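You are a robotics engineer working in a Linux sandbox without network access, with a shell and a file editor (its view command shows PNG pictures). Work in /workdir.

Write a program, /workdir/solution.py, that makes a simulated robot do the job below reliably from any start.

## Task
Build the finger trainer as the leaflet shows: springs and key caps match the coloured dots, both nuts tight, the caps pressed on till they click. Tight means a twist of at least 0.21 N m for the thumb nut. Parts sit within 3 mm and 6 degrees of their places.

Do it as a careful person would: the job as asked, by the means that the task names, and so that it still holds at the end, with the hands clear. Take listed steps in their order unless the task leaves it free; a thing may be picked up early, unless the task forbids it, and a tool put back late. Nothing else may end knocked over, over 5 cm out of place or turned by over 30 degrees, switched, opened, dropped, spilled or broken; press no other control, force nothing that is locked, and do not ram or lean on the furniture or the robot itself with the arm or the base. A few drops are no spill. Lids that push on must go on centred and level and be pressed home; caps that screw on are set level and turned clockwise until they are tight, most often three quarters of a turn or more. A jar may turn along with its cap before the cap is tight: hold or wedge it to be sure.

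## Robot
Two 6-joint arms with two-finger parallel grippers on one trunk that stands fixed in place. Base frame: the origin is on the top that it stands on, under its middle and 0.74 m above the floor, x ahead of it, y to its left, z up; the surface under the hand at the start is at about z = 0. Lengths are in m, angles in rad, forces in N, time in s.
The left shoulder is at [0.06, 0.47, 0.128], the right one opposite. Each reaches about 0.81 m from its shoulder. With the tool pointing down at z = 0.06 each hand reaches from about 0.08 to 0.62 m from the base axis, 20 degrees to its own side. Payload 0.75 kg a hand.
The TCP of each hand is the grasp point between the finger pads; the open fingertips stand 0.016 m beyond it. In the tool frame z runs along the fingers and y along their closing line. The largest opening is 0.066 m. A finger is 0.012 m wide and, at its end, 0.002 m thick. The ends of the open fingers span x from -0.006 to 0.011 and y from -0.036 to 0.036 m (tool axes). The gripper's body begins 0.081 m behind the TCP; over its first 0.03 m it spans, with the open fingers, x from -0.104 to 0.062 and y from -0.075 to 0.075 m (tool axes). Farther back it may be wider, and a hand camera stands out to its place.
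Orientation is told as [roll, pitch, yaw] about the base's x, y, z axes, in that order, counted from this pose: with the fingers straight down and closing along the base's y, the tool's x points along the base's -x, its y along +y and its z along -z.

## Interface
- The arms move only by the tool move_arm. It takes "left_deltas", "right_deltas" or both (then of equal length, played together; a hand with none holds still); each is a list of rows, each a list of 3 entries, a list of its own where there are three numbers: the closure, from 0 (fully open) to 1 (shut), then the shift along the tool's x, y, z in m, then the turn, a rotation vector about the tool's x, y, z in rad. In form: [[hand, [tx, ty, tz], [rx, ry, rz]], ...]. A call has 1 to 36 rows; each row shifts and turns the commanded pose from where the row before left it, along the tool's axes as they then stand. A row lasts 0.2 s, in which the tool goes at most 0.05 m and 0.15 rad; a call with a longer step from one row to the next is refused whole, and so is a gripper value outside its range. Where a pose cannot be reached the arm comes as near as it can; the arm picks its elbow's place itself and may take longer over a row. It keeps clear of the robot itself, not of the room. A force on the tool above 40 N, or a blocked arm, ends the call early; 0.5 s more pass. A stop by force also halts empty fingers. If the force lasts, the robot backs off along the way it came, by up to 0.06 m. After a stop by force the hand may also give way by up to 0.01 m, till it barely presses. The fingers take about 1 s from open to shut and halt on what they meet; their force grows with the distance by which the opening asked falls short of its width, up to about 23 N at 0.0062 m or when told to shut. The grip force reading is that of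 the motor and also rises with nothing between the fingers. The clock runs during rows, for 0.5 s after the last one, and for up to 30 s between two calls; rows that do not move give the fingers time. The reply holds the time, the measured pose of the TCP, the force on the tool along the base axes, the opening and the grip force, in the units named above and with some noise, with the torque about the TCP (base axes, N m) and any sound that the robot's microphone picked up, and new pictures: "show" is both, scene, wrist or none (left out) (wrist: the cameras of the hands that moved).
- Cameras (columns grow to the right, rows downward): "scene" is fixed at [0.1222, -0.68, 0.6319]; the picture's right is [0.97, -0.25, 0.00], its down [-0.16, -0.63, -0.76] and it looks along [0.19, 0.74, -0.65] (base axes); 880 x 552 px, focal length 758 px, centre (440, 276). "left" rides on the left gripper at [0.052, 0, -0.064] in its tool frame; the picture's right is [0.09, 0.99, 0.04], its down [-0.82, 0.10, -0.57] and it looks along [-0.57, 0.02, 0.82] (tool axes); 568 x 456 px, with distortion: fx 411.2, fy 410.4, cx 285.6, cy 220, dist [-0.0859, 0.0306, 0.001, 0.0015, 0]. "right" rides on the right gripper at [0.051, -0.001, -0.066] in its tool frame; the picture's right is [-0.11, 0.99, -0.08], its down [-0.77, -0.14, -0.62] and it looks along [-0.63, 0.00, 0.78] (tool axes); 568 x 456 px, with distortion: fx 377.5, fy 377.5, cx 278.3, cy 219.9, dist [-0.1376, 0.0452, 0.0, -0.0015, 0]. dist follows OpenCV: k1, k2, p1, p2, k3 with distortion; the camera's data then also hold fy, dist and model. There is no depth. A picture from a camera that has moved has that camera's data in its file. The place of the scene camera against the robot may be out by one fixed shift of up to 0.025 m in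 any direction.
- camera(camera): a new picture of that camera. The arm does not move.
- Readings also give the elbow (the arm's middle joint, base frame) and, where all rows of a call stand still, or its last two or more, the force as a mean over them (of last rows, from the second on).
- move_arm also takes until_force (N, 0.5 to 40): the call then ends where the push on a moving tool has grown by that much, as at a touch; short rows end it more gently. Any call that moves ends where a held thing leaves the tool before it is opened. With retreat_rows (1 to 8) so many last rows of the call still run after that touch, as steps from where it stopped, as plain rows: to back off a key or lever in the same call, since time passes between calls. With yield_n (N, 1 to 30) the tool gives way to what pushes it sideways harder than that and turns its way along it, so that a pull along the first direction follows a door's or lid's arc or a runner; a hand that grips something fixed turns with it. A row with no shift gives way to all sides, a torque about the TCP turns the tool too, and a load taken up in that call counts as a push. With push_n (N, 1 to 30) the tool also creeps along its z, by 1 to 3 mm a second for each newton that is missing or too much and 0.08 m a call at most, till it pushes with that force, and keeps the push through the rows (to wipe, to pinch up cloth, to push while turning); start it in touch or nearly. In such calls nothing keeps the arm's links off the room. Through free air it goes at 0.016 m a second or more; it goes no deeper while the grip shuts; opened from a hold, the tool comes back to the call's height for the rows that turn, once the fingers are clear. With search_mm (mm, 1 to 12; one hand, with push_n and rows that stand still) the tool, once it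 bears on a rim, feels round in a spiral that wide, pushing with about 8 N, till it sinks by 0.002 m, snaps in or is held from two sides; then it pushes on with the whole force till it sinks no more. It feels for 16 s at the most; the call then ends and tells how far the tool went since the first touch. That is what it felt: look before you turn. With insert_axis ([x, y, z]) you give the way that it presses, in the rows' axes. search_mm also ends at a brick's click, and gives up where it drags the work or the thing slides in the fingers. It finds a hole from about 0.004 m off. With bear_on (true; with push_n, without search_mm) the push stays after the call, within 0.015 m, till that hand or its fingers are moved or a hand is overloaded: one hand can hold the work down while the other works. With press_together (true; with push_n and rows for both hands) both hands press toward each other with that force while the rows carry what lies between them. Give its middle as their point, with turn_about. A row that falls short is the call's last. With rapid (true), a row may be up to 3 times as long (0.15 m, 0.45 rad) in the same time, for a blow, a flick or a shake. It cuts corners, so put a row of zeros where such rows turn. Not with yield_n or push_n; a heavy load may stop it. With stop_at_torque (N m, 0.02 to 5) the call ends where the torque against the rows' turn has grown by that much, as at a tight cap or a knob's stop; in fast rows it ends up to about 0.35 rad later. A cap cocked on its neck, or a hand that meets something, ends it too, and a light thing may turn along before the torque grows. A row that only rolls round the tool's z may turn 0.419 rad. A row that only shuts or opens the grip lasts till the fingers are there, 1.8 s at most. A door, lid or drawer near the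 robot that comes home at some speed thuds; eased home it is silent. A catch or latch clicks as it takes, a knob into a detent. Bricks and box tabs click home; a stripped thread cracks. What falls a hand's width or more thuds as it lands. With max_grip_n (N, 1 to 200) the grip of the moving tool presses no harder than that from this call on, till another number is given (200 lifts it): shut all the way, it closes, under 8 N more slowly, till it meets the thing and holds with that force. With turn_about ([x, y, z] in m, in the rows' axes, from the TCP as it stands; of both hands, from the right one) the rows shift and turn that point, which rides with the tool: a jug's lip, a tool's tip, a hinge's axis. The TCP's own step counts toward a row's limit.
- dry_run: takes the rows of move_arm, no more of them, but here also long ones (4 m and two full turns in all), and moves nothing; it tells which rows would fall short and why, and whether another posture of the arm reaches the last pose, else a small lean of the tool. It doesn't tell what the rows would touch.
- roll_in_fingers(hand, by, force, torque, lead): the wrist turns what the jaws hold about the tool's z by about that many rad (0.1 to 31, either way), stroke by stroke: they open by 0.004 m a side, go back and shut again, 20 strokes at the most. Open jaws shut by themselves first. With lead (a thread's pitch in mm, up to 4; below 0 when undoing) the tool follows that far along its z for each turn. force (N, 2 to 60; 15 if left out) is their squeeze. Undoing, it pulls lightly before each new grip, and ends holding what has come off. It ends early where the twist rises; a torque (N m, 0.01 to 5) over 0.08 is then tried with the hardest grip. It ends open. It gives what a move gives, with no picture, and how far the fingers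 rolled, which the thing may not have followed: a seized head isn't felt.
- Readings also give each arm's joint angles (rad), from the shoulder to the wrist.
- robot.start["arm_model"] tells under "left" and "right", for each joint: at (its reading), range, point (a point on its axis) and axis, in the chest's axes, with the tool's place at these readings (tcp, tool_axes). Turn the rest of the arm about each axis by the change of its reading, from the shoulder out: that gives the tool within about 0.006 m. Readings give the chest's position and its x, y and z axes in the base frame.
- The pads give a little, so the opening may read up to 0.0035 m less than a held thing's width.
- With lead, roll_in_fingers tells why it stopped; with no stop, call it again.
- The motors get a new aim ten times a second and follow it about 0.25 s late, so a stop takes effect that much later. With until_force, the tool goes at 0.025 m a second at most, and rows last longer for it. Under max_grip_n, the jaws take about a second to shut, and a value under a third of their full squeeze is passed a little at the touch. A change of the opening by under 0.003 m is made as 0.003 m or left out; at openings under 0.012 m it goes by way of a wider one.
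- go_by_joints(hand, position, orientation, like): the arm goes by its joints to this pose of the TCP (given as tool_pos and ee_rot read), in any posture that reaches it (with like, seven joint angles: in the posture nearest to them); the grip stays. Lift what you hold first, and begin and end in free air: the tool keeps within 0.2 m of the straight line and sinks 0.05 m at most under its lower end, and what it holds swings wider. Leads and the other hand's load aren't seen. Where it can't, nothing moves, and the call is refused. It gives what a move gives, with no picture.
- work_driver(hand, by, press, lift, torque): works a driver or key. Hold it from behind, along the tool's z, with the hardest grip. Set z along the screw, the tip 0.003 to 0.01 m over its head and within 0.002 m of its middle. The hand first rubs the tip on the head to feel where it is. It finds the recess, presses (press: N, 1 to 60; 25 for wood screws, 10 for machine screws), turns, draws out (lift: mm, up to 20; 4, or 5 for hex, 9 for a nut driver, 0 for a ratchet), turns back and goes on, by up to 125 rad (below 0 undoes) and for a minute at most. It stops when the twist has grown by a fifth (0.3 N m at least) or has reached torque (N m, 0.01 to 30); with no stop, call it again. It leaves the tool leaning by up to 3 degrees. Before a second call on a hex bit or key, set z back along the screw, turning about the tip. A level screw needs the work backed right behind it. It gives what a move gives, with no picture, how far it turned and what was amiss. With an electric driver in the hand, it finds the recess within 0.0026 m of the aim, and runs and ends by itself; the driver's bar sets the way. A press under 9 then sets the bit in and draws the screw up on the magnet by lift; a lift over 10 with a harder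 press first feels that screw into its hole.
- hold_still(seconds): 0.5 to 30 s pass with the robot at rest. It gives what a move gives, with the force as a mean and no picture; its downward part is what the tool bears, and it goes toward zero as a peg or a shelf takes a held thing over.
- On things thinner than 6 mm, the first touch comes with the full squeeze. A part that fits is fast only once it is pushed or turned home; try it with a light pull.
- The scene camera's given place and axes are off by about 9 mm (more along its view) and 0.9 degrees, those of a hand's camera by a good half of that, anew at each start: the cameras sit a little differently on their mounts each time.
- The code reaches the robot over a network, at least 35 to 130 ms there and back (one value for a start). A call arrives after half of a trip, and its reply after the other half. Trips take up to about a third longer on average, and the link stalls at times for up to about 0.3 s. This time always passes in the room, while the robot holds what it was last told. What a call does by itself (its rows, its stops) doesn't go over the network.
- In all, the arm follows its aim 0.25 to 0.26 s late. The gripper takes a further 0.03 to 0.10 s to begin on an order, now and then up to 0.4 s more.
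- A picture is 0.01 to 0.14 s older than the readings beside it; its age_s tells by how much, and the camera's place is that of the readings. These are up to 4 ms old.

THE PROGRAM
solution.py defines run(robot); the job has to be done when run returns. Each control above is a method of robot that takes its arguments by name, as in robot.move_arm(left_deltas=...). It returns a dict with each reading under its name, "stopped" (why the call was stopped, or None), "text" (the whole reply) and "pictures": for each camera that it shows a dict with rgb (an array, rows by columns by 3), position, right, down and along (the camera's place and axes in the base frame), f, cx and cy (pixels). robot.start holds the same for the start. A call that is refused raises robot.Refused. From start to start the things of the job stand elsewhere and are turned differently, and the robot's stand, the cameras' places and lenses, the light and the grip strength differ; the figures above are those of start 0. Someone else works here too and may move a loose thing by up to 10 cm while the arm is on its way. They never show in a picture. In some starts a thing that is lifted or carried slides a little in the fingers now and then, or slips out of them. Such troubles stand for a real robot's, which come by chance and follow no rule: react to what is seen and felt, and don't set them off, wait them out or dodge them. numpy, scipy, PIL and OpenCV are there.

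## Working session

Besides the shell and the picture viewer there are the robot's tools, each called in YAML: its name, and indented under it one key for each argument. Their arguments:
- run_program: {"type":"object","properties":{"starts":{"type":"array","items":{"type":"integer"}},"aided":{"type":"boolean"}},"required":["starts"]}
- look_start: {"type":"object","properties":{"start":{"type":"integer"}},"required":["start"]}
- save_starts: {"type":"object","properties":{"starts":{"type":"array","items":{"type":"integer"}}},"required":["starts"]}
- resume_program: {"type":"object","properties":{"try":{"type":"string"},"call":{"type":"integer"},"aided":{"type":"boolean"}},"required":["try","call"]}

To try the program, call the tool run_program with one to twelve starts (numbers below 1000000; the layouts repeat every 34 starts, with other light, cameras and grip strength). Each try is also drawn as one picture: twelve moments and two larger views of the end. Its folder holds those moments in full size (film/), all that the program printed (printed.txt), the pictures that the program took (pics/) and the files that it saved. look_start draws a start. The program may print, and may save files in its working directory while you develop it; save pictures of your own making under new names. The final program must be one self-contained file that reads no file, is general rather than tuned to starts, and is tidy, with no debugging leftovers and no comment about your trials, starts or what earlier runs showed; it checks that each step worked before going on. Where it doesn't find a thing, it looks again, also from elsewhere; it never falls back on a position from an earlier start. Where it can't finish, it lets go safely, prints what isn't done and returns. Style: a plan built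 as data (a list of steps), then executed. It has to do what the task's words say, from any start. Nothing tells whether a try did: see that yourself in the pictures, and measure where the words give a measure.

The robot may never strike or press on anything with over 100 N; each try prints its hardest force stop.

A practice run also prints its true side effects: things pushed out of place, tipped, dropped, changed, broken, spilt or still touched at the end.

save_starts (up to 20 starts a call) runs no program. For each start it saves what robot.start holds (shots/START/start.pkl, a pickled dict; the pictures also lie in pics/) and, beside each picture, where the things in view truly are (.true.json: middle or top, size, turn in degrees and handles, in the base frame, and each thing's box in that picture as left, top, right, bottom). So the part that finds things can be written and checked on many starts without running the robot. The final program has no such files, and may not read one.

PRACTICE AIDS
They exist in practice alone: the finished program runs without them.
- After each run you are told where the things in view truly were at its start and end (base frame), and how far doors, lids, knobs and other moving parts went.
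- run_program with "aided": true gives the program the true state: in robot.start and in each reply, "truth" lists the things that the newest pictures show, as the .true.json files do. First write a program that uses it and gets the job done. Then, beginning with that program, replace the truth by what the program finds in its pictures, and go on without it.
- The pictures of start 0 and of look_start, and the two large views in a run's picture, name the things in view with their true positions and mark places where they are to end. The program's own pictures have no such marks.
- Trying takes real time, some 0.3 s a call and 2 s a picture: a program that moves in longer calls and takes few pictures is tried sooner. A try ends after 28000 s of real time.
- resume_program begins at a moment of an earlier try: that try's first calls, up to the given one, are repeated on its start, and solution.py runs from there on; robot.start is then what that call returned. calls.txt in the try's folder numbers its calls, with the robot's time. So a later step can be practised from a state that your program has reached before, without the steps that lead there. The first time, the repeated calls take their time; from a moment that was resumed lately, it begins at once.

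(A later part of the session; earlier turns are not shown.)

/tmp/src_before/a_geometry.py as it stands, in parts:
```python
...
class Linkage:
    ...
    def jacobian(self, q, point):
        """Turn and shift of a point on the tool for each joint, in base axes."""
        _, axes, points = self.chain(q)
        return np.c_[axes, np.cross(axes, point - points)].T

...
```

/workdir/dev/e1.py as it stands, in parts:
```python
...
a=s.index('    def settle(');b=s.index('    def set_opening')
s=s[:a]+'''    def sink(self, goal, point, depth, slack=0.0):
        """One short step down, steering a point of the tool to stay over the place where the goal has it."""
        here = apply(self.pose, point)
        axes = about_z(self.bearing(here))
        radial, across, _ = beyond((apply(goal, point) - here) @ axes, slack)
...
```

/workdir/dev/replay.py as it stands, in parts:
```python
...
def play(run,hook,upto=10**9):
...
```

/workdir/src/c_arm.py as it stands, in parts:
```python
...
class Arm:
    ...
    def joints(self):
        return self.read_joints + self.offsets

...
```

```bash
cd /workdir; cat dev/data.py dev/t10.py dev/t12.py dev/replay.py dev/load.py dev/ed.py dev/lg dev/par 2>/dev/null; ls dev runs view
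```

```text
from load import *
RUNS={int(d.split('start')[1]):d.split('/')[-1] for p in('009','010') for d in glob.glob(f'/workdir/runs/{p}_*')}
def truths(R):
    T={}
    for _,_,o in R:
        for t in o.get('truth',[]):
            if 'centre' in t and not any(u['name']==t['name'] and length(np.subtract(u['centre'],t['centre']))<.004 for u in T.values()): T[len(T)]=t
    return list(T.values())
def sight(s):
    R=rec(RUNS[s]);rb=Fake(fat(R[0][2]));arms=[Arm(rb,n) for n in('left','right')];S=[];sv=[]
    for a in arms:
        P=[fat(o) for _,_,o in R[1:] if a.name in o['pictures']]
        for o in P[:-12]:
            v=view_of(a,o);f=find_base(v,.023)
            if f:S.append((v,*f))
        sv+=[(a,o,k>=len(P)-12) for k,o in enumerate(P)]
    return R,arms,S,sv
def survey(s):
    import os
    f=f'/workdir/dev/cache{s}.pkl'
    R=rec(RUNS[s]);rb=Fake(fat(R[0][2]));arms=[Arm(rb,n) for n in('left','right')]
    if not os.path.exists(f):
        _,ar,S,_=sight(s);q=QUIET[0];QUIET[0]=True;b,sc=calibrate(ar,S);QUIET[0]=q;pickle.dump((b,sc,[(a.offsets,a.mount,vars(a.linkage)) for a in ar]),open(f,'wb'))
    b,sc,c=pickle.load(open(f,'rb'));V=[];C=[]
    for a,x in zip(arms,c):
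        a.offsets,a.mount,l=x;a.linkage=copy.copy(a.linkage);a.linkage.__dict__.update(l);W=[view_of(a,fat(o)) for _,_,o in R[1:] if a.name in o['pictures']];V+=W[-12:];C+=W[:-12]
    return arms,b,sc,V,C,truths(R)
def crop(v,p,half=.032,size=160):
    u=v.project(np.array(p));h=half*v.focal[0]/((np.array(p)-v.eye)@v.pose[:3,2]);k=size/2/h
    M=np.array([[k,0,size/2-k*u[0]],[0,k,size/2-k*u[1]]])
    return cv2.warpAffine(v.pixels,M,(size,size),flags=cv2.INTER_CUBIC).clip(0,255).astype(np.uint8),M
def bviews(V,p,n):
    W=[v for v in V if v.shows(v.project(p+.015*np.array([[1,1,0],[1,-1,0],[-1,1,0],[-1,-1,0]]))).all()]
    return sorted(W,key=lambda v:length(v.eye-p))[:n]
def drawn(v,shape,pose,half=.028,size=200,text=''):
    im,M=crop(v,apply(pose,shape.height/2*UP),half,size);o=shape.outline(apply(invert(pose),v.eye))
    for u in v.project(apply(pose,o[:,:3]))@M[:,:2].T+M[:,2]: cv2.circle(im,tuple(np.round(u).astype(int)),0,(255,0,255),2)
    cv2.putText(im,text,(2,14),0,.45,(255,0,0));return im
from data import *
QUIET[0]=True
for s in sorted(RUNS)[int(sys.argv[1])::2]:
    arms,b,sc,V,C,T=survey(s);t0=time.time();w=World(b,sc);F=w.edge_field(V);w.find_furniture(F);w.find_parts(F)
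    tb=[t for t in T if 'trainer' in t['name']][0];X=frame(b[:3,:3],[*b[:2,3],w.mat_top])@invert(frame(about_z(tb['yaw']*DEG),[*tb['centre'][:2],tb['foot_top_z'][0]]))
    bad=[]
    for t in T:
        k=t['name'].split()[-1]
        if k=='base':continue
        c=[p for p in w.loose if p.kind==k and (k not in('cap','spring') or p.colour in t['name'])]
        p=min(c,key=lambda p:length(p.middle-apply(X,t['centre'])),default=None)
        if not p or length(p.middle-apply(X,t['centre']))>.006: bad.append(t['name'])
        elif t['tilt']>5: bad.append('ok %s %d/%d %.2f'%(k,t['tilt'],np.degrees(np.arccos(p.pose[2,2])),p.merit))
    print(s,'%.0fs'%(time.time()-t0),np.array([w.mat.merit,w.rack.merit,w.loose[0].merit,min(p.merit for p in w.loose if p.pose[2,2]>.9)]),dict(w.missing()),bad,[(p.kind,p.colour,int(np.degrees(np.arccos(p.pose[2,2]))),round(float(p.merit),2),np.array(getattr(p,'shade',0))) for p in w.loose if p.kind in('cap','nut') and (p.pose[2,2]<.99 or p.merit<(.7 if p.kind=='cap' else .55) or getattr(p,'shade',[1])[0]<.9)],'rej',[(p.kind,round(float(p.merit),2)) for p in w.rejected[:2]],flush=True)
    pickle.dump(w,open(f'world{s}.pkl','wb'))
from data import *
QUIET[0]=True
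for s in sorted(RUNS)[int(sys.argv[1])::2]:
    arms,b,sc,V,C,T=survey(s);w=pickle.load(open(f'world{s}.pkl','rb'));out=[];t0=time.time()
    steps=[('spring',c,p) for c,p in zip(COLOURS,PEGS)]+[('plunger','plain',p+.0208*UP) for p in PEGS]+[('spacer','plain',p) for p in STUDS]+[('plate','plain',np.array([0,.022,.035]))]+[('nut','yellow',p+.05*UP) for p in STUDS]+[('cap',c,p+.0558*UP) for c,p in zip(COLOURS,PEGS)]
    for k,c,p in steps:
        seat=w.on_base(p);P=[x for x in w.loose if (x.kind,x.colour)==(k,c)]
        if not P: continue
        part=min(P,key=lambda x:length(x.middle-seat[:3,3]));m=next_move(w,arms,part,seat);ph=np.degrees(np.arccos(-m.grasp[2,2]*.99999))
        if m.cost>2.5 or m.target is not seat: out.append('%s%s %s %d %.1f%s'%(k[:3],'L'*int(part.pose[2,2]<.9),m.arm.name[0],ph+.5,m.cost,'' if m.target is seat else ' R%d'%np.degrees(np.arccos(m.target[2,2]))))
        w.loose.remove(part);part.pose=seat;w.mounted.append(part)
    print(s,'%.0fs'%(time.time()-t0),out,flush=True)
"""Plays a run's own solution.py against its recorded replies, with hooks."""
import pickle,cv2,os,numpy as np
def fat(o):
    o=dict(o);o['pictures']={c:{**p,'rgb':cv2.imdecode(p['rgb'],1)} for c,p in o['pictures'].items()};return o
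class End(BaseException): pass
def play(run,hook,upto=10**9):
    R=pickle.load(open(f'/workdir/runs/{run}/rec.pkl','rb'));src=open(f'/workdir/runs/{run}/solution.py').read()
    G={'__name__':'__main__'};exec(compile(src,run,'exec'),G)
    class Rb:
        class Refused(Exception): pass
        start=fat(R[0][2]);n=0
        def __getattr__(s,m):
            def call(**kw):
                Rb.n+=1
                if Rb.n>=min(len(R),upto+1): raise End
                assert R[Rb.n][0]==m,(Rb.n,m)
                if isinstance(R[Rb.n][2],str): raise Rb.Refused(R[Rb.n][2])
                return fat(R[Rb.n][2])
            return call
    G['log']=G['show']=G['checkpoint']=lambda *a,**k:None;G['Rb']=Rb
    hook(G)
    try: G['_run'](Rb())
    except End: pass
    return G
def slim(v): return {k:(x.astype(np.float16) if k=='pixels' else x) for k,x in vars(v).items() if k!='arm'}
def thaw(View,d):
    v=object.__new__(View);vars(v).update(d);v.pixels=v.pixels.astype(np.float32);return v
import glob,sys,pickle,time
sys.path.insert(0,'/workdir/dev')
QUIET=[False]
def log(*a):
    if not QUIET[0]: print(*a)
for _f in sorted(glob.glob('/workdir/src/[a-z]_*.py')): exec(compile(open(_f).read(),_f,'exec'))
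from mont import mont
np.set_printoptions(suppress=True,linewidth=200,precision=2)
def fat(o):
    o=dict(o);o['pictures']={c:{**p,'rgb':cv2.imdecode(p['rgb'],1)} for c,p in o['pictures'].items()};return o
def rec(run): return pickle.load(open(f'/workdir/runs/{run}/rec.pkl','rb'))
class Fake:
    class Refused(Exception): pass
    def __init__(s,start): s.start=start;s.o=start
    def camera(s,camera): return s.o
def view_of(arm,o):
    arm.robot.o=o
    if arm.name+'_ee_rot' in o: arm.take(o)
    return arm.look()
import base64,zlib
_t=open('/workdir/dev/tail.py').read();_pk=pickle;_IMS=[];_REC=[0]
exec(_t[_t.index('def show('):_t.index('_run = run')])
class Replay:
    """Builder state of a checkpoint with the recorded pictures of a run"""
    def __init__(s,run,ck=None):
        s.R=rec(run);ck=ck or max(glob.glob(f'/workdir/runs/{run}/ck*.pkl'),key=lambda f:-int(f.split('ck')[-1][:-4]))
        s.b=restore(Fake(None),base64.b64encode(zlib.compress(open(ck if ck[0]=='/' else '/workdir/runs/'+ck,'rb').read())));s.w=s.b.world
        s.w.shapes=kit_shapes(s.w.scale)
        for p in s.w.parts: p.shape=s.w.shapes[p.kind]
    def view(s,n):
        o=fat(s.R[n][2]);a=s.b.arms[int('left' not in o['pictures'])];k=n
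        while isinstance(s.R[k][2],str) or a.name+'_ee_rot' not in s.R[k][2]: k-=1
        a.take(s.R[k][2]);return view_of(a,o)
def flush(cols=8):
    ims=[im for _,im in _IMS];cols=min(cols,len(ims))
    while len(ims)%cols: ims.append(ims[0]*0)
    cv2.imwrite('/workdir/view/a.png',np.vstack([np.hstack(ims[i:i+cols]) for i in range(0,len(ims),cols)])[...,::-1])
def sub(f,a,b):
    f='/workdir/src/'+[x for x in __import__('os').listdir('/workdir/src') if x.startswith(f)][0] if '/' not in f else f
    s=open(f).read();assert s.count(a)==1,(f,s.count(a),a);open(f,'w').write(s.replace(a,b))
#!/bin/bash
# lg RUN FROM TO [-s]: log lines between calls (without sink lines unless -s)
awk -F'[][ ]' -v a=$2 -v b=$3 '$2>=a && $2<=b' /workdir/runs/$1/log.txt | { [ "$4" = -s ] && cat || grep -v ' sink '; } | sed 's/  */ /g; s/\[ /[/g; s/\. / /g; s/\.\]/]/g'
#!/bin/bash
export OMP_NUM_THREADS=1 OPENBLAS_NUM_THREADS=1; python $1 0 & python $1 1; wait
dev:
cache0.pkl
cache1.pkl
cache11.pkl
cache14.pkl
cache16.pkl
cache19.pkl
cache20.pkl
cache3.pkl
cache4.pkl
cache5.pkl
cache6.pkl
cache7.pkl
cache8.pkl
cache9.pkl
cal.pkl
cam.py
cand0.pkl
cand1.pkl
cmds.py
data.py
e1.py
ed.py
finger.py
finger2.py
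geo.py
ims.py
inst.pkl
kfit.py
kfit2.py
kin.py
lag.py
lg
load.py
m1.py
m2.py
mont.py
par
poses.pkl
replay.py
t1.py
t10.py
t11.py
t12.py
t13.py
t14.py
t15.py
t16.py
t17.py
t18.py
t19.py
t2.py
t20.py
t21.py
t22.py
t23.py
t24.py
t25.py
t3.py
t4.py
t5.py
t6.py
t7.py
t8.py
t9.py
tail.py
truth.py
world0.pkl
world1.pkl
world11.pkl
world14.pkl
world16.pkl
world19.pkl
world20.pkl
world3.pkl
world4.pkl
world5.pkl
world6.pkl
world7.pkl
world8.pkl
world9.pkl

runs:
003_start0
004_start0
004_start12
004_start18
005_start12
006_start12
006_start13
006_start16
006_start21
006_start3
006_start7
007_start12
009_start0
009_start3
010_start1
010_start11
010_start14
010_start16
010_start19
010_start20
010_start4
010_start5
010_start6
010_start7
010_start8
010_start9
011_start10
011_start2
011_start4
012_start2
013_start2
013_start3
014_start10
014_start12
014_start13
014_start15
014_start2
014_start4
015_start15
016_start15
017_start15
018_start15
019_start15

view:
a.png
b.png
m0.png
m1.png
m2.png
```

View /workdir/start0/pics/000_scene.png

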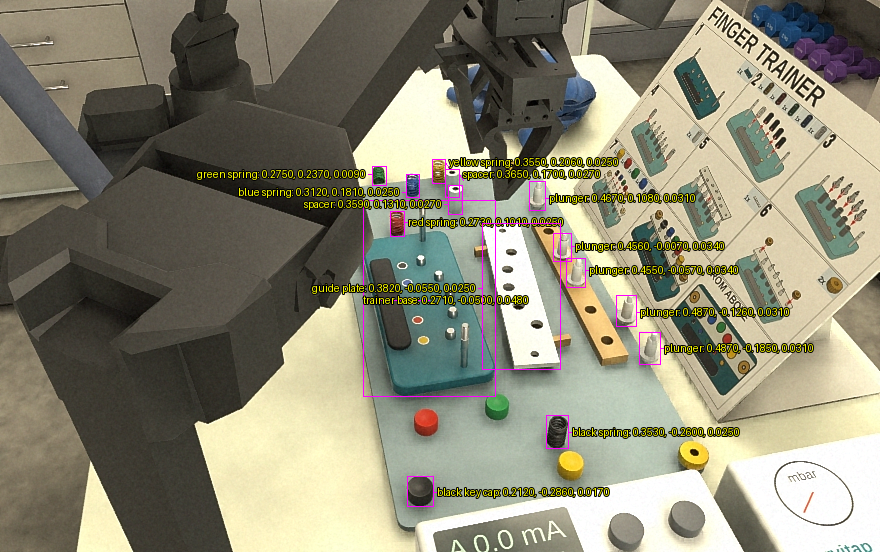

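```bash
cd /workdir && ls runs/019_start15 runs/014_start15 | head -40; dev/lg 019_start15 0 1000 | cut -c1-220 | head -120
```

```text
runs/014_start15:
calls.txt
ck478.pkl
ck48.pkl
film
film.png
ims.pkl
log.txt
pics
printed.txt
rec.pkl
solution.py

runs/019_start15:
calls.txt
ck174.pkl
film
film.png
ims.pkl
log.txt
pics
printed.txt
rec.pkl
solution.py
[0 674] MOVE nut yellow left [427.76 145.78 9.86] tilt 0 pitch 0 cost 0.3 
[2 679] hover [0.23 -0.09 0 0.11 0.21 -0.02] 0.84 0.79 100
[11 688] gripped 0.0273 0.0285 33.1 [3.67 -4.54 0.39 0.23 -0.24 1.17]
[13 693] in hand [-1.06 28.21 -0 -0.17 -0.01 0.71] 0.79 0.72 73 0.0273
[13 693] base [0.03 -0.08 2.55 0.19 -0.1 -0.03] 0.67 29
[37 712] landed [0.43 -0.69 3.32] 6.3 7.4
[38 714] in hand [-2.13 32.05 -0.01 -0.52 -0.09 0.07] 0.78 0.66 73 0.027
[38 714] base [0.01 -0.15 2.51 0.11 -0.24 -0.07] 0.73 28
[62 734] landed [0.07 -0.16 3.87] 4.9 6.4
[63 735] in hand [-0.95 5.4 0 -0.14 -0.03 0.06] 0.81 0.67 73 0.027
[63 735] base [-0.05 -0.24 1.51 -0.18 -0.09 -0.1 ] 0.77 36
[76 746] landed [-0.46 0.28 0.44] 6.9 13.2
[79 751] placed [3.83 6.8 0 0.25 0.22 -0.26] 0.8 0.77 106
[80 757] nut [-0.33 -0.03 8.78] off [-0.33 0.35] 0.76
[93 770] at [0.47 -0.36 -2.66] 2.87 [1.6, -2.2, 7.3] [-0.01, 0.15, 0.01] 0.0289
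[95 775] truth [('base', [0.242, -0.035, 0.043], -87.0), (' cap', [0.305, -0.215, 0.01], 132.0), (' nut', [0.26, 0.083, 0.081], 35.0), (' nut', [0.388, -0.282, 0.01], 97.0)]
[96 -1] nut [-0.07 0.09 7.24] off [2.17 0.27] 0.77
[99 780] at [0.16 0.04 -5.04] 2.88 [1.9, -1.6, 2.3] [0.0, 0.14, 0.04] 0.0273
[101 785] truth [('base', [0.242, -0.035, 0.043], -87.0), (' cap', [0.305, -0.215, 0.01], 132.0), (' nut', [0.26, 0.083, 0.08], 67.0), (' nut', [0.388, -0.282, 0.01], 97.0)]
[102 -1] nut [-0.2 0.33 6.12] off [1.07 -0.12] 0.77
[105 791] at [-0.06 0.16 -7.54] 2.87 [4.4, -4.5, 2.8] [0.06, 0.2, 0.02] 0.027
[107 795] truth [('base', [0.242, -0.035, 0.043], -87.0), (' cap', [0.305, -0.215, 0.01], 132.0), (' nut', [0.259, 0.083, 0.079], 108.0), (' nut', [0.388, -0.282, 0.01], 97.0)]
[108 -1] nut [-0.13 0.42 5.12] off [1.83 -0.52] 0.78
[111 801] at [0.21 -0.15 -9.44] 2.87 [3.0, -3.6, 0.6] [-0.02, 0.1, 0.04] 0.027
[113 806] truth [('base', [0.242, -0.035, 0.043], -87.0), (' cap', [0.305, -0.215, 0.01], 132.0), (' nut', [0.259, 0.083, 0.077], 153.0), (' nut', [0.388, -0.282, 0.01], 97.0)]
[114 -1] nut [-0.28 0.38 3.82] off [1.79 0.05] 0.78
[117 811] at [-0.86 1.07 -10.72] 2.87 [-1.8, 4.5, 0.7] [-0.23, 0.14, 0.0] 0.0283
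[119 816] truth [('base', [0.242, -0.034, 0.043], -87.0), (' cap', [0.305, -0.215, 0.01], 132.0), (' nut', [0.259, 0.083, 0.076], -170.0), (' nut', [0.388, -0.282, 0.01], 97.0)]
[120 -1] nut [-0.51 0.34 2.74] off [0.99 0.11] 0.76
[124 828] at [-1.46 1.08 -12.33] 2.88 [1.4, -1.3, 4.0] [0.03, 0.15, 0.09] 0.0291
[126 833] truth [('base', [0.242, -0.034, 0.043], -87.0), (' cap', [0.305, -0.215, 0.01], 132.0), (' nut', [0.259, 0.083, 0.075], -134.0), (' nut', [0.388, -0.281, 0.01], 97.0)]
[127 -1] nut [-0.98 0.41 1.6 ] off [0.84 -0.14] 0.73
[130 844] STOPPED stopped in row 36 (left hand): the torque grew by the amount asked; the commanded pose is now the measured one
[130 844] at [-1.11 -0.14 -13.33] 1.34 [1.2, -1.4, 0.6] [0.15, 0.18, -0.13] 0.0291
[131 845] at [-1.02 -0.24 -13.33] 1.34 [2.2, -2.8, 10.9] [0.37, 0.29, -0.12] 0.0291
[132 846] at [-1.02 -0.24 -13.33] 1.34 [1.7, -2.5, 9.4] [0.21, 0.11, 0.12] 0.0291
[133 846] at [-1.03 -0.23 -13.34] 1.37 [0.5, -2.0, 10.6] [0.2, 0.09, 0.2] 0.0291
[134 847] at [-1.03 -0.24 -13.34] 1.39 [1.2, -0.2, 10.3] [0.21, 0.1, 0.19] 0.0291
[135 848] at [-1.04 -0.22 -13.36] 1.41 [1.5, -2.2, 8.5] [0.27, 0.14, 0.16] 0.0291
[136 849] at [-1.03 -0.22 -13.35] 1.44 [0.8, -1.3, 10.1] [0.25, 0.1, 0.2] 0.0291
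[137 849] at [-1.03 -0.23 -13.35] 1.47 [-0.6, 0.0, 10.5] [0.28, 0.14, 0.14] 0.0291
[137 849] truth [('base', [0.242, -0.034, 0.043], -87.0), (' cap', [0.305, -0.215, 0.01], 132.0), (' nut', [0.259, 0.083, 0.074], -18.0), (' nut', [0.388, -0.281, 0.01], 97.0)]
[138 850] at [-1.05 -0.22 -13.37] 1.49 [-0.8, -1.9, 11.2] [0.35, 0.13, 0.13] 0.0291
[139 851] at [-1.03 -0.15 -13.43] 1.51 [-2.4, 3.6, 7.4] [-0.05, 0.04, 0.19] 0.0291
[140 852] at [-1.04 -0.13 -13.44] 1.54 [1.0, -0.9, 10.1] [0.29, 0.23, 0.2] 0.0291
[141 852] at [-1.04 -0.14 -13.34] 1.57 [0.3, -1.9, 10.4] [0.36, 0.24, 0.18] 0.0289
[142 853] at [-1.03 -0.14 -13.43] 1.59 [-1.9, 3.5, 6.8] [0.0, 0.12, 0.15] 0.0291
[143 854] at [-1.05 -0.12 -13.36] 1.62 [-1.1, 1.6, 7.4] [0.08, 0.03, 0.13] 0.0289
[143 854] truth [('base', [0.242, -0.034, 0.043], -87.0), (' cap', [0.305, -0.215, 0.01], 132.0), (' nut', [0.259, 0.083, 0.074], -27.0), (' nut', [0.388, -0.282, 0.01], 97.0)]
[144 855] at [-1.04 -0.14 -13.44] 1.64 [-1.0, 0.9, 9.1] [0.31, 0.1, 0.15] 0.0289
[145 856] at [-1.03 -0.15 -13.42] 1.66 [-1.6, 4.0, 6.9] [-0.22, -0.02, 0.12] 0.0289
[146 856] at [-0.95 -0.12 -13.36] 1.69 [-1.8, 3.3, 5.7] [0.03, -0.15, 0.14] 0.0289
[147 857] at [-1.04 -0.13 -13.44] 1.71 [-2.0, 3.0, 5.5] [-0.04, 0.03, 0.16] 0.0289
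[148 858] at [-0.94 -0.15 -13.43] 1.74 [0.6, -0.6, 10.5] [0.26, 0.15, 0.12] 0.0289
[149 859] at [-1.03 -0.16 -13.41] 1.76 [-0.3, 0.8, 8.4] [0.08, -0.03, 0.18] 0.0289
[149 859] truth [('base', [0.242, -0.034, 0.043], -87.0), (' cap', [0.305, -0.215, 0.01], 132.0), (' nut', [0.259, 0.083, 0.074], -36.0), (' nut', [0.388, -0.282, 0.01], 97.0)]
[150 860] at [-0.94 -0.15 -13.42] 1.79 [-2.0, 1.0, 6.9] [0.1, 0.13, 0.16] 0.0289
[151 860] at [-0.95 -0.14 -13.44] 1.81 [0.4, -0.6, 9.4] [0.29, 0.01, 0.17] 0.0289
[152 861] at [-0.94 -0.16 -13.42] 1.84 [2.4, -3.1, 10.6] [0.52, 0.19, 0.14] 0.0289
[153 862] at [-0.94 -0.05 -13.42] 1.86 [-4.5, 7.2, 1.4] [-0.16, -0.03, 0.15] 0.0289
[154 863] at [-0.94 -0.05 -13.42] 1.89 [-1.7, 3.9, 6.3] [-0.11, 0.01, 0.16] 0.0289
[155 864] at [-0.95 -0.05 -13.43] 1.91 [-3.4, 8.0, 0.1] [-0.31, -0.13, 0.21] 0.0289
[155 864] truth [('base', [0.242, -0.034, 0.043], -87.0), (' cap', [0.305, -0.215, 0.01], 132.0), (' nut', [0.259, 0.083, 0.074], -44.0), (' nut', [0.388, -0.282, 0.01], 97.0)]
[156 864] at [-0.95 -0.04 -13.44] 1.94 [-3.5, 8.1, -0.2] [-0.26, -0.13, 0.22] 0.0289
[157 865] at [-0.94 -0.05 -13.42] 1.96 [-0.7, 2.6, 3.0] [-0.14, 0.11, 0.22] 0.0289
[158 866] at [-0.85 -0.02 -13.36] 2.0 [-1.9, 4.0, 3.2] [0.04, -0.16, 0.17] 0.0289
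[159 867] at [-0.94 -0.05 -13.42] 2.01 [-0.1, 0.6, 8.5] [-0.13, 0.09, 0.21] 0.0289
[160 867] at [-0.86 -0.02 -13.46] 2.05 [0.4, -1.3, 7.3] [0.33, -0.09, 0.16] 0.0289
[161 868] at [-0.85 -0.03 -13.45] 2.06 [-1.2, 2.8, 7.2] [-0.09, 0.11, 0.18] 0.0289
[161 868] truth [('base', [0.242, -0.034, 0.043], -87.0), (' cap', [0.305, -0.215, 0.01], 132.0), (' nut', [0.259, 0.083, 0.074], -53.0), (' nut', [0.388, -0.282, 0.01], 97.0)]
[162 869] at [-0.85 -0.03 -13.45] 2.09 [-0.1, -0.3, 7.3] [0.31, -0.13, 0.1] 0.0289
[163 870] at [-0.84 -0.04 -13.44] 2.11 [0.7, 1.8, 5.1] [-0.09, 0.11, 0.2] 0.0289
[164 870] at [-0.85 0.07 -13.44] 2.14 [-0.8, 0.3, 3.8] [0.33, -0.15, 0.13] 0.0289
[165 871] at [-0.84 0.05 -13.43] 2.16 [-1.1, 2.6, 8.4] [-0.12, 0.13, 0.24] 0.0289
[166 872] at [-0.85 0.06 -13.44] 2.19 [-2.8, 3.5, 5.5] [0.15, -0.23, 0.21] 0.0289
[167 873] at [-0.84 0.06 -13.43] 2.21 [-0.5, 3.0, 7.4] [-0.22, 0.17, 0.19] 0.0289
[167 873] truth [('base', [0.242, -0.034, 0.043], -87.0), (' cap', [0.305, -0.215, 0.01], 132.0), (' nut', [0.259, 0.083, 0.074], -62.0), (' nut', [0.388, -0.282, 0.01], 97.0)]
[168 874] at [-0.83 0.04 -13.31] 2.21 [-3.4, 8.2, -7.4] [-0.51, -0.03, 0.22] 0.0289
[169 874] at [-1.62 0.08 -12.76] 2.23 [-4.0, 6.7, -1.2] [-0.14, -0.14, 0.01] 0.0408
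[170 -1] nut [-0.88 0.22 0.64] off [1.07 0.18] 0.68
[174 882] base [-0.11 0.03 1.99 0.14 -0.08 -0.1 ] 0.93 138
[174 882] CHECKPOINT
[174 882] cpu 3.745064412
```

```bash
cd /workdir && for s in 2 4 10 12 13 15; do echo "== $s"; grep -E 'MOVE|landed|TROUBLE|STOPPED' runs/014_start$s/log.txt | sed 's/  */ /g; s/\[ /[/g' | awk '/MOVE/{printf "\n%s %s%s ", $1,substr($4,1,3), substr($6,1,1)} /landed/{printf "(%s %s %s", $4,$5,$6} /TROUBLE|STOPPED/{printf " !%s", $0}' | grep -E '\(.*\(|!' | cut -c1-330; done
```

```text
== 2
[449 plar ([0.47 0.64 6.31]([0. 0.15 0.13]
== 4
[48 sprr ([-0.53 -0.16 4.15]([-0.43 0.15 2.73]([0.22 0.73 2.66]([0.3 0.11 2.42]
[316 plul ([0.48 -0.56 2.89]([0.59 -0.11 2.68]([0.75 -0.49 3.21]([-0.08 -0.34 3.51]([0.21 0.75 3.08]([-0.6 -0. 2.8]([0.85 0.5 2.92]([0.33 0.46 2.76]([-0.9 1.03 2.59]([-0.5 -1.11 3.03] ![556 698] TROUBLE the plunger does not go into its place
== 10
[346 plul ([3.15 -2.66 8.16]([-0.27 -1.06 0.53]
[446 spar ([0.59 -0.24 42.93]([0.9 0.88 42.88]([1.09 0.93 42.94]([0.44 0.59 0.03]
== 12
[366 spal ([0.58 -0.93 42.84]([0.91 -0.37 43.39]([0.88 0.27 43.62]([-0.37 -0.09 -0.25]
[511 plal ([0.84 -0.47 6.18]([-0.13 0.37 -0.16]
== 13
[137 sprl ([-0.51 -0.22 3.74]([0.01 -0.42 4.02]([0.23 -0.31 4.15]([-0.54 -0.02 4.64]([0.1 -0.06 4.73]([-0.34 -0.45 4.91]([0.36 -0.75 0.66]
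[252 sprr ([0.56 1.67 5.63]([0.51 1.02 -0.56]
[573 plal  ![574 750] TROUBLE the plate is not where it was
== 15
```

```bash
cd /workdir && ls shots | tr '\n' ' '; python - <<'E'
import cv2,numpy as np,glob
ims=[]
for s in [1,2,5,8,13,17,22,29,33,34,37,68]:
    f=glob.glob(f'shots/{s}/pics/*scene.png')[0]
    im=cv2.imread(f)[0:420,520:880]; ims.append(im)
cv2.imwrite('view/a.png',np.vstack([np.hstack(ims[i:i+4]) for i in (0,4,8)]))
E
```

```text
0 1 10 11 12 13 14 15 16 17 18 19 2 20 21 22 23 24 25 26 27 28 29 3 30 31 32 33 34 37 4 5 6 68 7 8 9 
```

View /workdir/view/a.png

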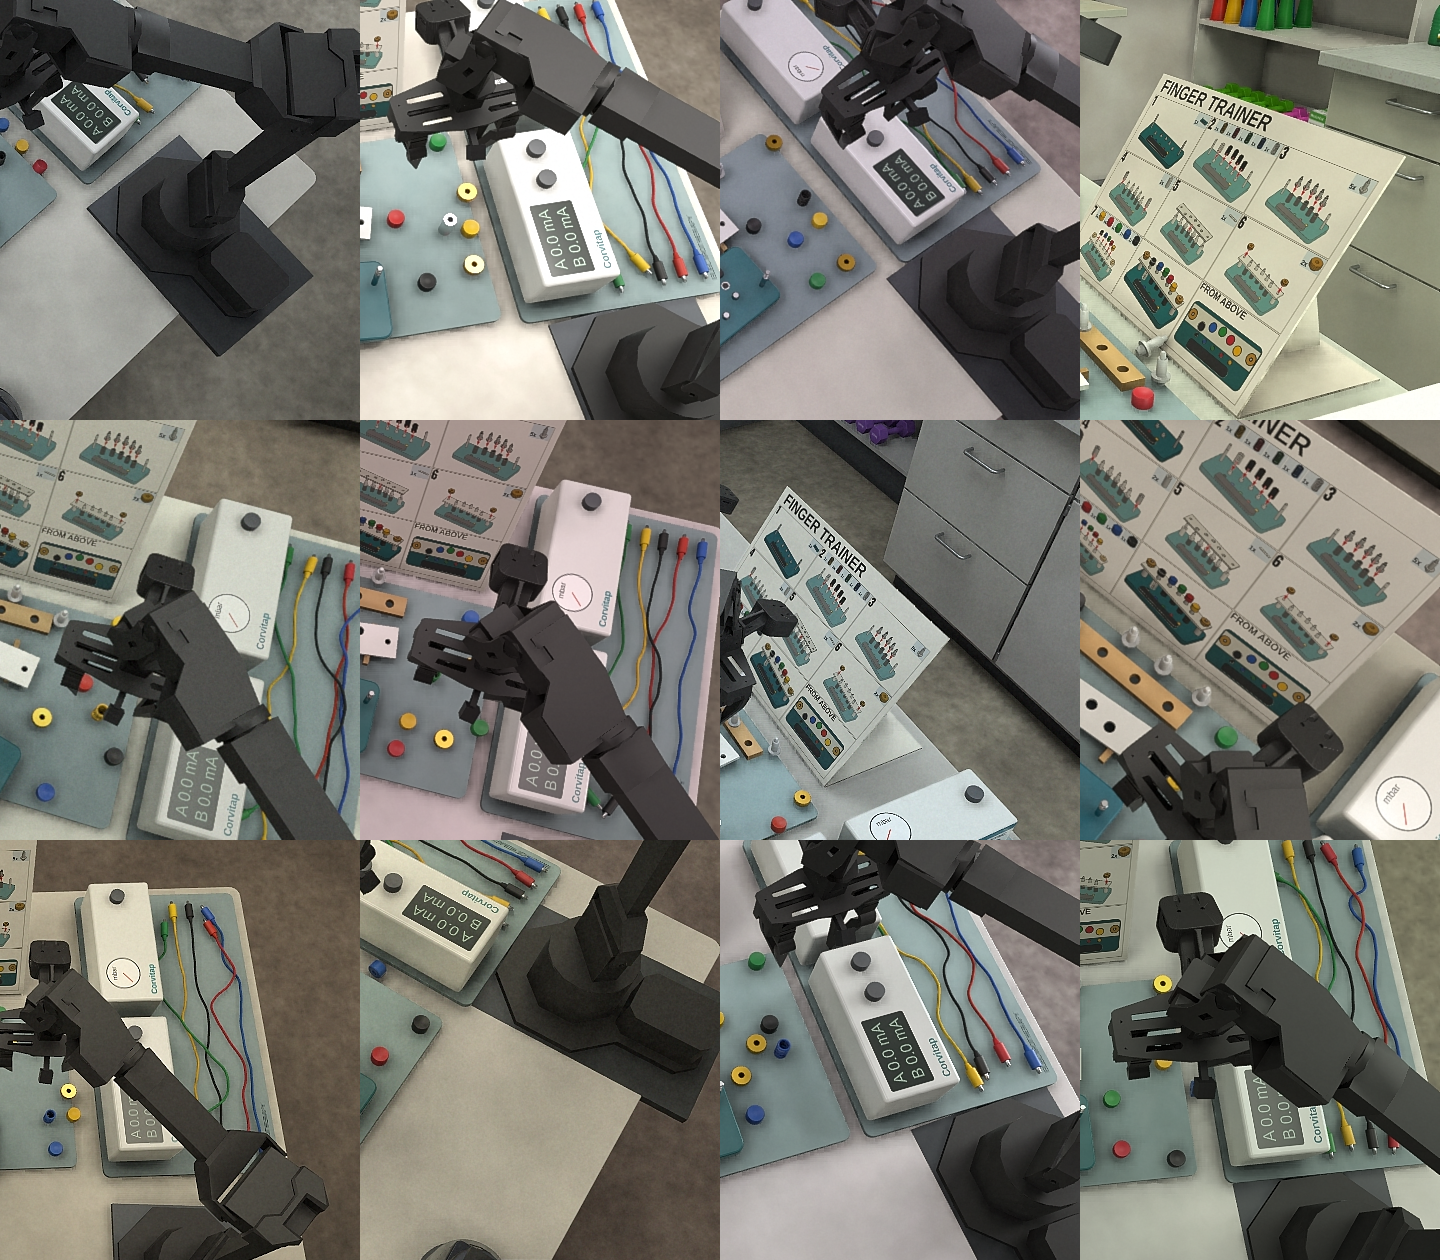

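```bash
cd /workdir/dev && cat > t26.py <<'E'
from replay import *
np.set_printoptions(suppress=True,linewidth=200,precision=2)
for run in ['019_start15','014_start2','014_start12']:
    D=[]
    def hook(G):
        A=G['Arm'];s=A.send
        def send(self,*a,**k):
            r=s(self,*a,**k)
            if r and self.command_known:
                L=self.given_linkage;q=self.read_joints;J=L.jacobian(q,self.read_pose[:3,3]);w=np.r_[self.reply[self.name+'_moment'],self.reply[self.name+'_ft_force']]
                D.append(np.r_[L.joints(self.command)-q,-J.T@w,self.name=='left',q])
            return r
        A.send=send
    play(run,hook,330)
    D=np.array(D)
    for side in (0,1):
        d=D[D[:,12]==side]
        if len(d)<20: continue
        out=[]
        for j in range(6):
            X=np.c_[d[:,j],np.ones(len(d)),np.sin(d[:,14]+.197)];c=np.linalg.lstsq(X,d[:,6+j],rcond=None)[0];out.append('%.0f(%.2f %.2f sd %.2f rng %.1f..%.1f)'%(*c,np.std(X@c-d[:,6+j]),*np.percentile(d[:,6+j],[3,97])))
        print(run,side,len(d),*out,sep='\n   ')
E
python t26.py
```

```text
019_start15
   1
   122
   66(-0.39 0.25 sd 0.31 rng -0.8..0.5)
   63(1.55 0.05 sd 1.04 rng -1.9..3.0)
   166(0.80 -1.12 sd 1.38 rng -2.8..3.2)
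   18(0.16 -0.22 sd 0.15 rng -0.3..0.3)
   60(1.82 -3.32 sd 0.91 rng -1.9..2.1)
   2(0.00 -0.01 sd 0.03 rng -0.1..0.1)
014_start2
   0
   106
   9(-0.08 0.17 sd 0.53 rng -0.7..1.2)
   67(0.97 1.35 sd 1.16 rng -2.8..3.9)
   188(1.21 -0.88 sd 1.54 rng -3.3..3.4)
   12(0.01 0.00 sd 0.18 rng -0.3..0.3)
   28(0.61 -0.67 sd 1.07 rng -2.4..2.1)
   2(0.00 -0.01 sd 0.03 rng -0.1..0.1)
014_start2
   1
   222
   -17(0.25 -0.52 sd 0.51 rng -1.3..0.7)
   33(0.22 2.01 sd 1.30 rng -2.3..4.0)
   148(0.64 1.16 sd 1.60 rng -2.8..4.6)
   0(0.01 0.03 sd 0.18 rng -0.3..0.4)
   -5(-0.45 1.41 sd 1.56 rng -2.0..3.8)
   2(-0.01 0.00 sd 0.03 rng -0.1..0.0)
014_start12
   0
   115
   14(0.01 0.08 sd 0.56 rng -0.9..1.3)
   40(0.70 1.53 sd 1.29 rng -2.5..3.4)
   170(1.48 -2.27 sd 1.31 rng -3.3..3.8)
   2(-0.02 -0.01 sd 0.18 rng -0.4..0.3)
   -45(0.49 -1.14 sd 1.32 rng -2.7..2.4)
   2(0.01 -0.00 sd 0.03 rng -0.1..0.1)
014_start12
   1
   213
   13(0.03 -0.09 sd 0.39 rng -1.0..0.6)
   76(1.14 1.60 sd 1.18 rng -2.3..2.9)
   181(0.66 -1.74 sd 1.42 rng -3.9..3.2)
   7(-0.02 0.06 sd 0.18 rng -0.3..0.4)
   26(0.36 -0.38 sd 1.03 rng -2.8..1.9)
   2(0.01 -0.01 sd 0.03 rng -0.1..0.1)
```

```bash
cd /workdir/dev && cat > t26.py <<'E'
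from replay import *
import sys
np.set_printoptions(suppress=True,linewidth=200,precision=1)
run=sys.argv[1];a0,a1=int(sys.argv[2]),int(sys.argv[3])
def hook(G):
    A=G['Arm'];s=A.send
    def send(self,*a,**k):
        r=s(self,*a,**k);L=self.given_linkage;q=self.read_joints
        if G['Rb'].n>=a0: print(G['Rb'].n,'z %.1f lead %.1f'%(self.read_pose[2,3]*1e3,(self.command-self.read_pose)[2,3]*1e3),((L.joints(self.command)-q)*1e3).round().astype(int),self.reply[self.name+'_ft_force'][2],self.reply[self.name+'_moment'][2],'%.2f'%q[5],self.opening)
        return r
    A.send=send
play(run,hook,a1)
E
python t26.py 019_start15 76 133
```

```text
76 z 94.4 lead 1.1 [ 4 -6  6  2 -5 -1] 13.2 -0.07 0.04 0.027
77 z 93.3 lead 2.2 [ 4 -9  7 -4 -4  2] 2.3 -0.03 0.04 0.0351
78 z 123.1 lead 21.8 [  2 -45  -8  -1   1   6] -5.7 0.04 0.03 0.0351
79 z 182.5 lead 10.9 [  9 -31   1  -3   1   9] 2.3 0.05 0.05 0.066
80 z 130.3 lead 1.5 [ 3 -7  5 -4 -5  2] 4.1 -0.07 -2.85 0.04
81 z 118.2 lead 0.8 [  4 -10  12  -6  -9   8] 3.9 -0.06 -2.85 0.04
82 z 115.8 lead 0.6 [  6 -10  14  -6 -11   8] 3.7 -0.04 -2.85 0.04
83 z 111.9 lead 1.9 [  8 -10   8  -6  -8   9] 3.7 0.04 -2.85 0.04
84 z 110.3 lead 0.9 [ 7 -8  9 -6 -8  7] 3.3 -0.07 -2.85 0.04
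85 z 108.1 lead 0.5 [  8  -7   9  -5 -10   6] 4.2 -0.02 -2.85 0.04
86 z 105.4 lead 0.6 [ 9 -7  9 -7 -9  6] 2.9 0.03 -2.85 0.04
87 z 102.2 lead 1.2 [ 6 -8  9 -3 -6  3] 3.5 -0.03 -2.85 0.04
88 z 99.8 lead 1.0 [  5 -10  11   0  -8   2] 4.0 -0.05 -2.85 0.04
89 z 97.9 lead 0.3 [  3  -8  12  -1 -12   2] 3.7 0.01 -2.85 0.04
90 z 95.9 lead 0.5 [  0  -9  12  -1 -11   1] 3.3 -0.02 -2.85 0.04
91 z 94.9 lead 1.5 [ 1 -8  7 -6 -2  3] 11.7 -0.07 -2.86 0.0291
92 z 94.9 lead 0.4 [ 1 -7 10 -6 -5  3] 11.5 0.0 -2.86 0.0291
93 z 93.4 lead 1.9 [ 0 -8  6 -3  0 18] 7.3 0.01 2.83 0.0289
94 z 93.1 lead 2.2 [ 0 -9  6 -4 -3  9] 0.5 0.04 2.84 0.0408
95 z 92.1 lead 3.2 [ 4 -8  1 -2  1  6] 0.7 0.01 -2.85 0.0408
97 z 92.0 lead 3.3 [  0 -10   3  -5   1   6] 0.9 0.03 -2.85 0.0273
98 z 92.0 lead 2.2 [ 0 -8  4 -5  0  6] 2.0 -0.01 -2.85 0.0273
99 z 91.0 lead 3.2 [ 1 -9  3 -5  2 15] 2.3 0.04 2.84 0.0273
100 z 90.9 lead 3.3 [ 0 -9  1  0  2 -1] 0.5 0.02 2.86 0.0403
101 z 89.6 lead 4.6 [  1 -11   1  -1   1   1] 0.3 -0.02 -2.85 0.0403
103 z 89.6 lead 4.6 [  0 -12   2  -4   0   2] 0.1 -0.02 -2.85 0.0278
104 z 89.6 lead 3.5 [  0 -11   5  -4  -3   3] 1.5 -0.03 -2.85 0.0278
105 z 88.5 lead 4.6 [  0 -13   3  -3   2  17] 2.8 0.02 2.84 0.027
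106 z 87.7 lead 5.4 [  1 -12   0  -3   4   8] 1.6 0.04 2.84 0.04
107 z 87.8 lead 5.3 [  2 -13   1  -2  -2  -2] 1.1 -0.05 -2.84 0.04
109 z 87.7 lead 5.4 [  0 -12   0  -5   0  -1] 0.0 0.08 -2.84 0.0286
110 z 87.7 lead 4.3 [  0 -11   2  -5  -4  -1] -0.1 0.03 -2.84 0.0286
111 z 86.6 lead 5.4 [  0 -15   3  -3   4  18] 0.6 0.04 2.83 0.027
112 z 86.5 lead 5.5 [  0 -15   4  -3   3   2] 1.2 0.01 2.85 0.04
113 z 86.4 lead 5.6 [  4 -14   2  -4  -1   1] 0.9 0.01 -2.85 0.04
115 z 86.3 lead 5.7 [  1 -15   2  -7  -2   0] -0.3 0.02 -2.85 0.0286
116 z 86.3 lead 4.6 [  1 -13   4  -7  -5   0] 0.2 0.03 -2.85 0.0286
117 z 85.3 lead 5.6 [  1 -14   1  -5  -1  16] 0.7 0.0 2.83 0.0283
118 z 85.3 lead 5.6 [  1 -14   2  -4  -3   7] -0.3 0.04 2.84 0.0403
119 z 85.1 lead 5.8 [  2 -14   2  -3   2   1] 0.3 -0.03 -2.84 0.0403
121 z 84.9 lead 6.0 [  1 -15   2  -7  -1   4] -0.1 0.01 -2.85 0.0291
122 z 84.9 lead 4.9 [  1 -14   4  -7  -4   4] 0.5 0.02 -2.85 0.0291
124 z 83.7 lead 6.1 [  2 -16   3  -4  -4  14] 4.0 0.09 2.84 0.0291
125 z 83.9 lead 5.9 [  2 -15   2  -1  -3   5] 0.6 0.02 2.85 0.04
126 z 83.9 lead 5.9 [  2 -15   2  -2  -1  -1] 0.3 -0.01 -2.84 0.04
128 z 84.0 lead 5.8 [  2 -15   3  -7  -2   8] 1.0 -0.03 -2.85 0.0291
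129 z 84.0 lead 4.7 [  1 -14   6  -5  -6   6] 2.8 -0.03 -2.85 0.0291
130 z 82.7 lead 0.0 [0 0 0 0 0 0] 0.6 -0.13 1.30 0.0291
131 z 82.7 lead -4.0 [  0   5   6  -1 -10   4] 10.9 -0.12 1.30 0.0291
132 z 82.7 lead -4.0 [  0   6   6  -1 -10  22] 9.4 0.12 1.31 0.0291
133 z 82.7 lead -4.0 [-1  6  5  1 -9 24] 10.6 0.2 1.33 0.0291
```

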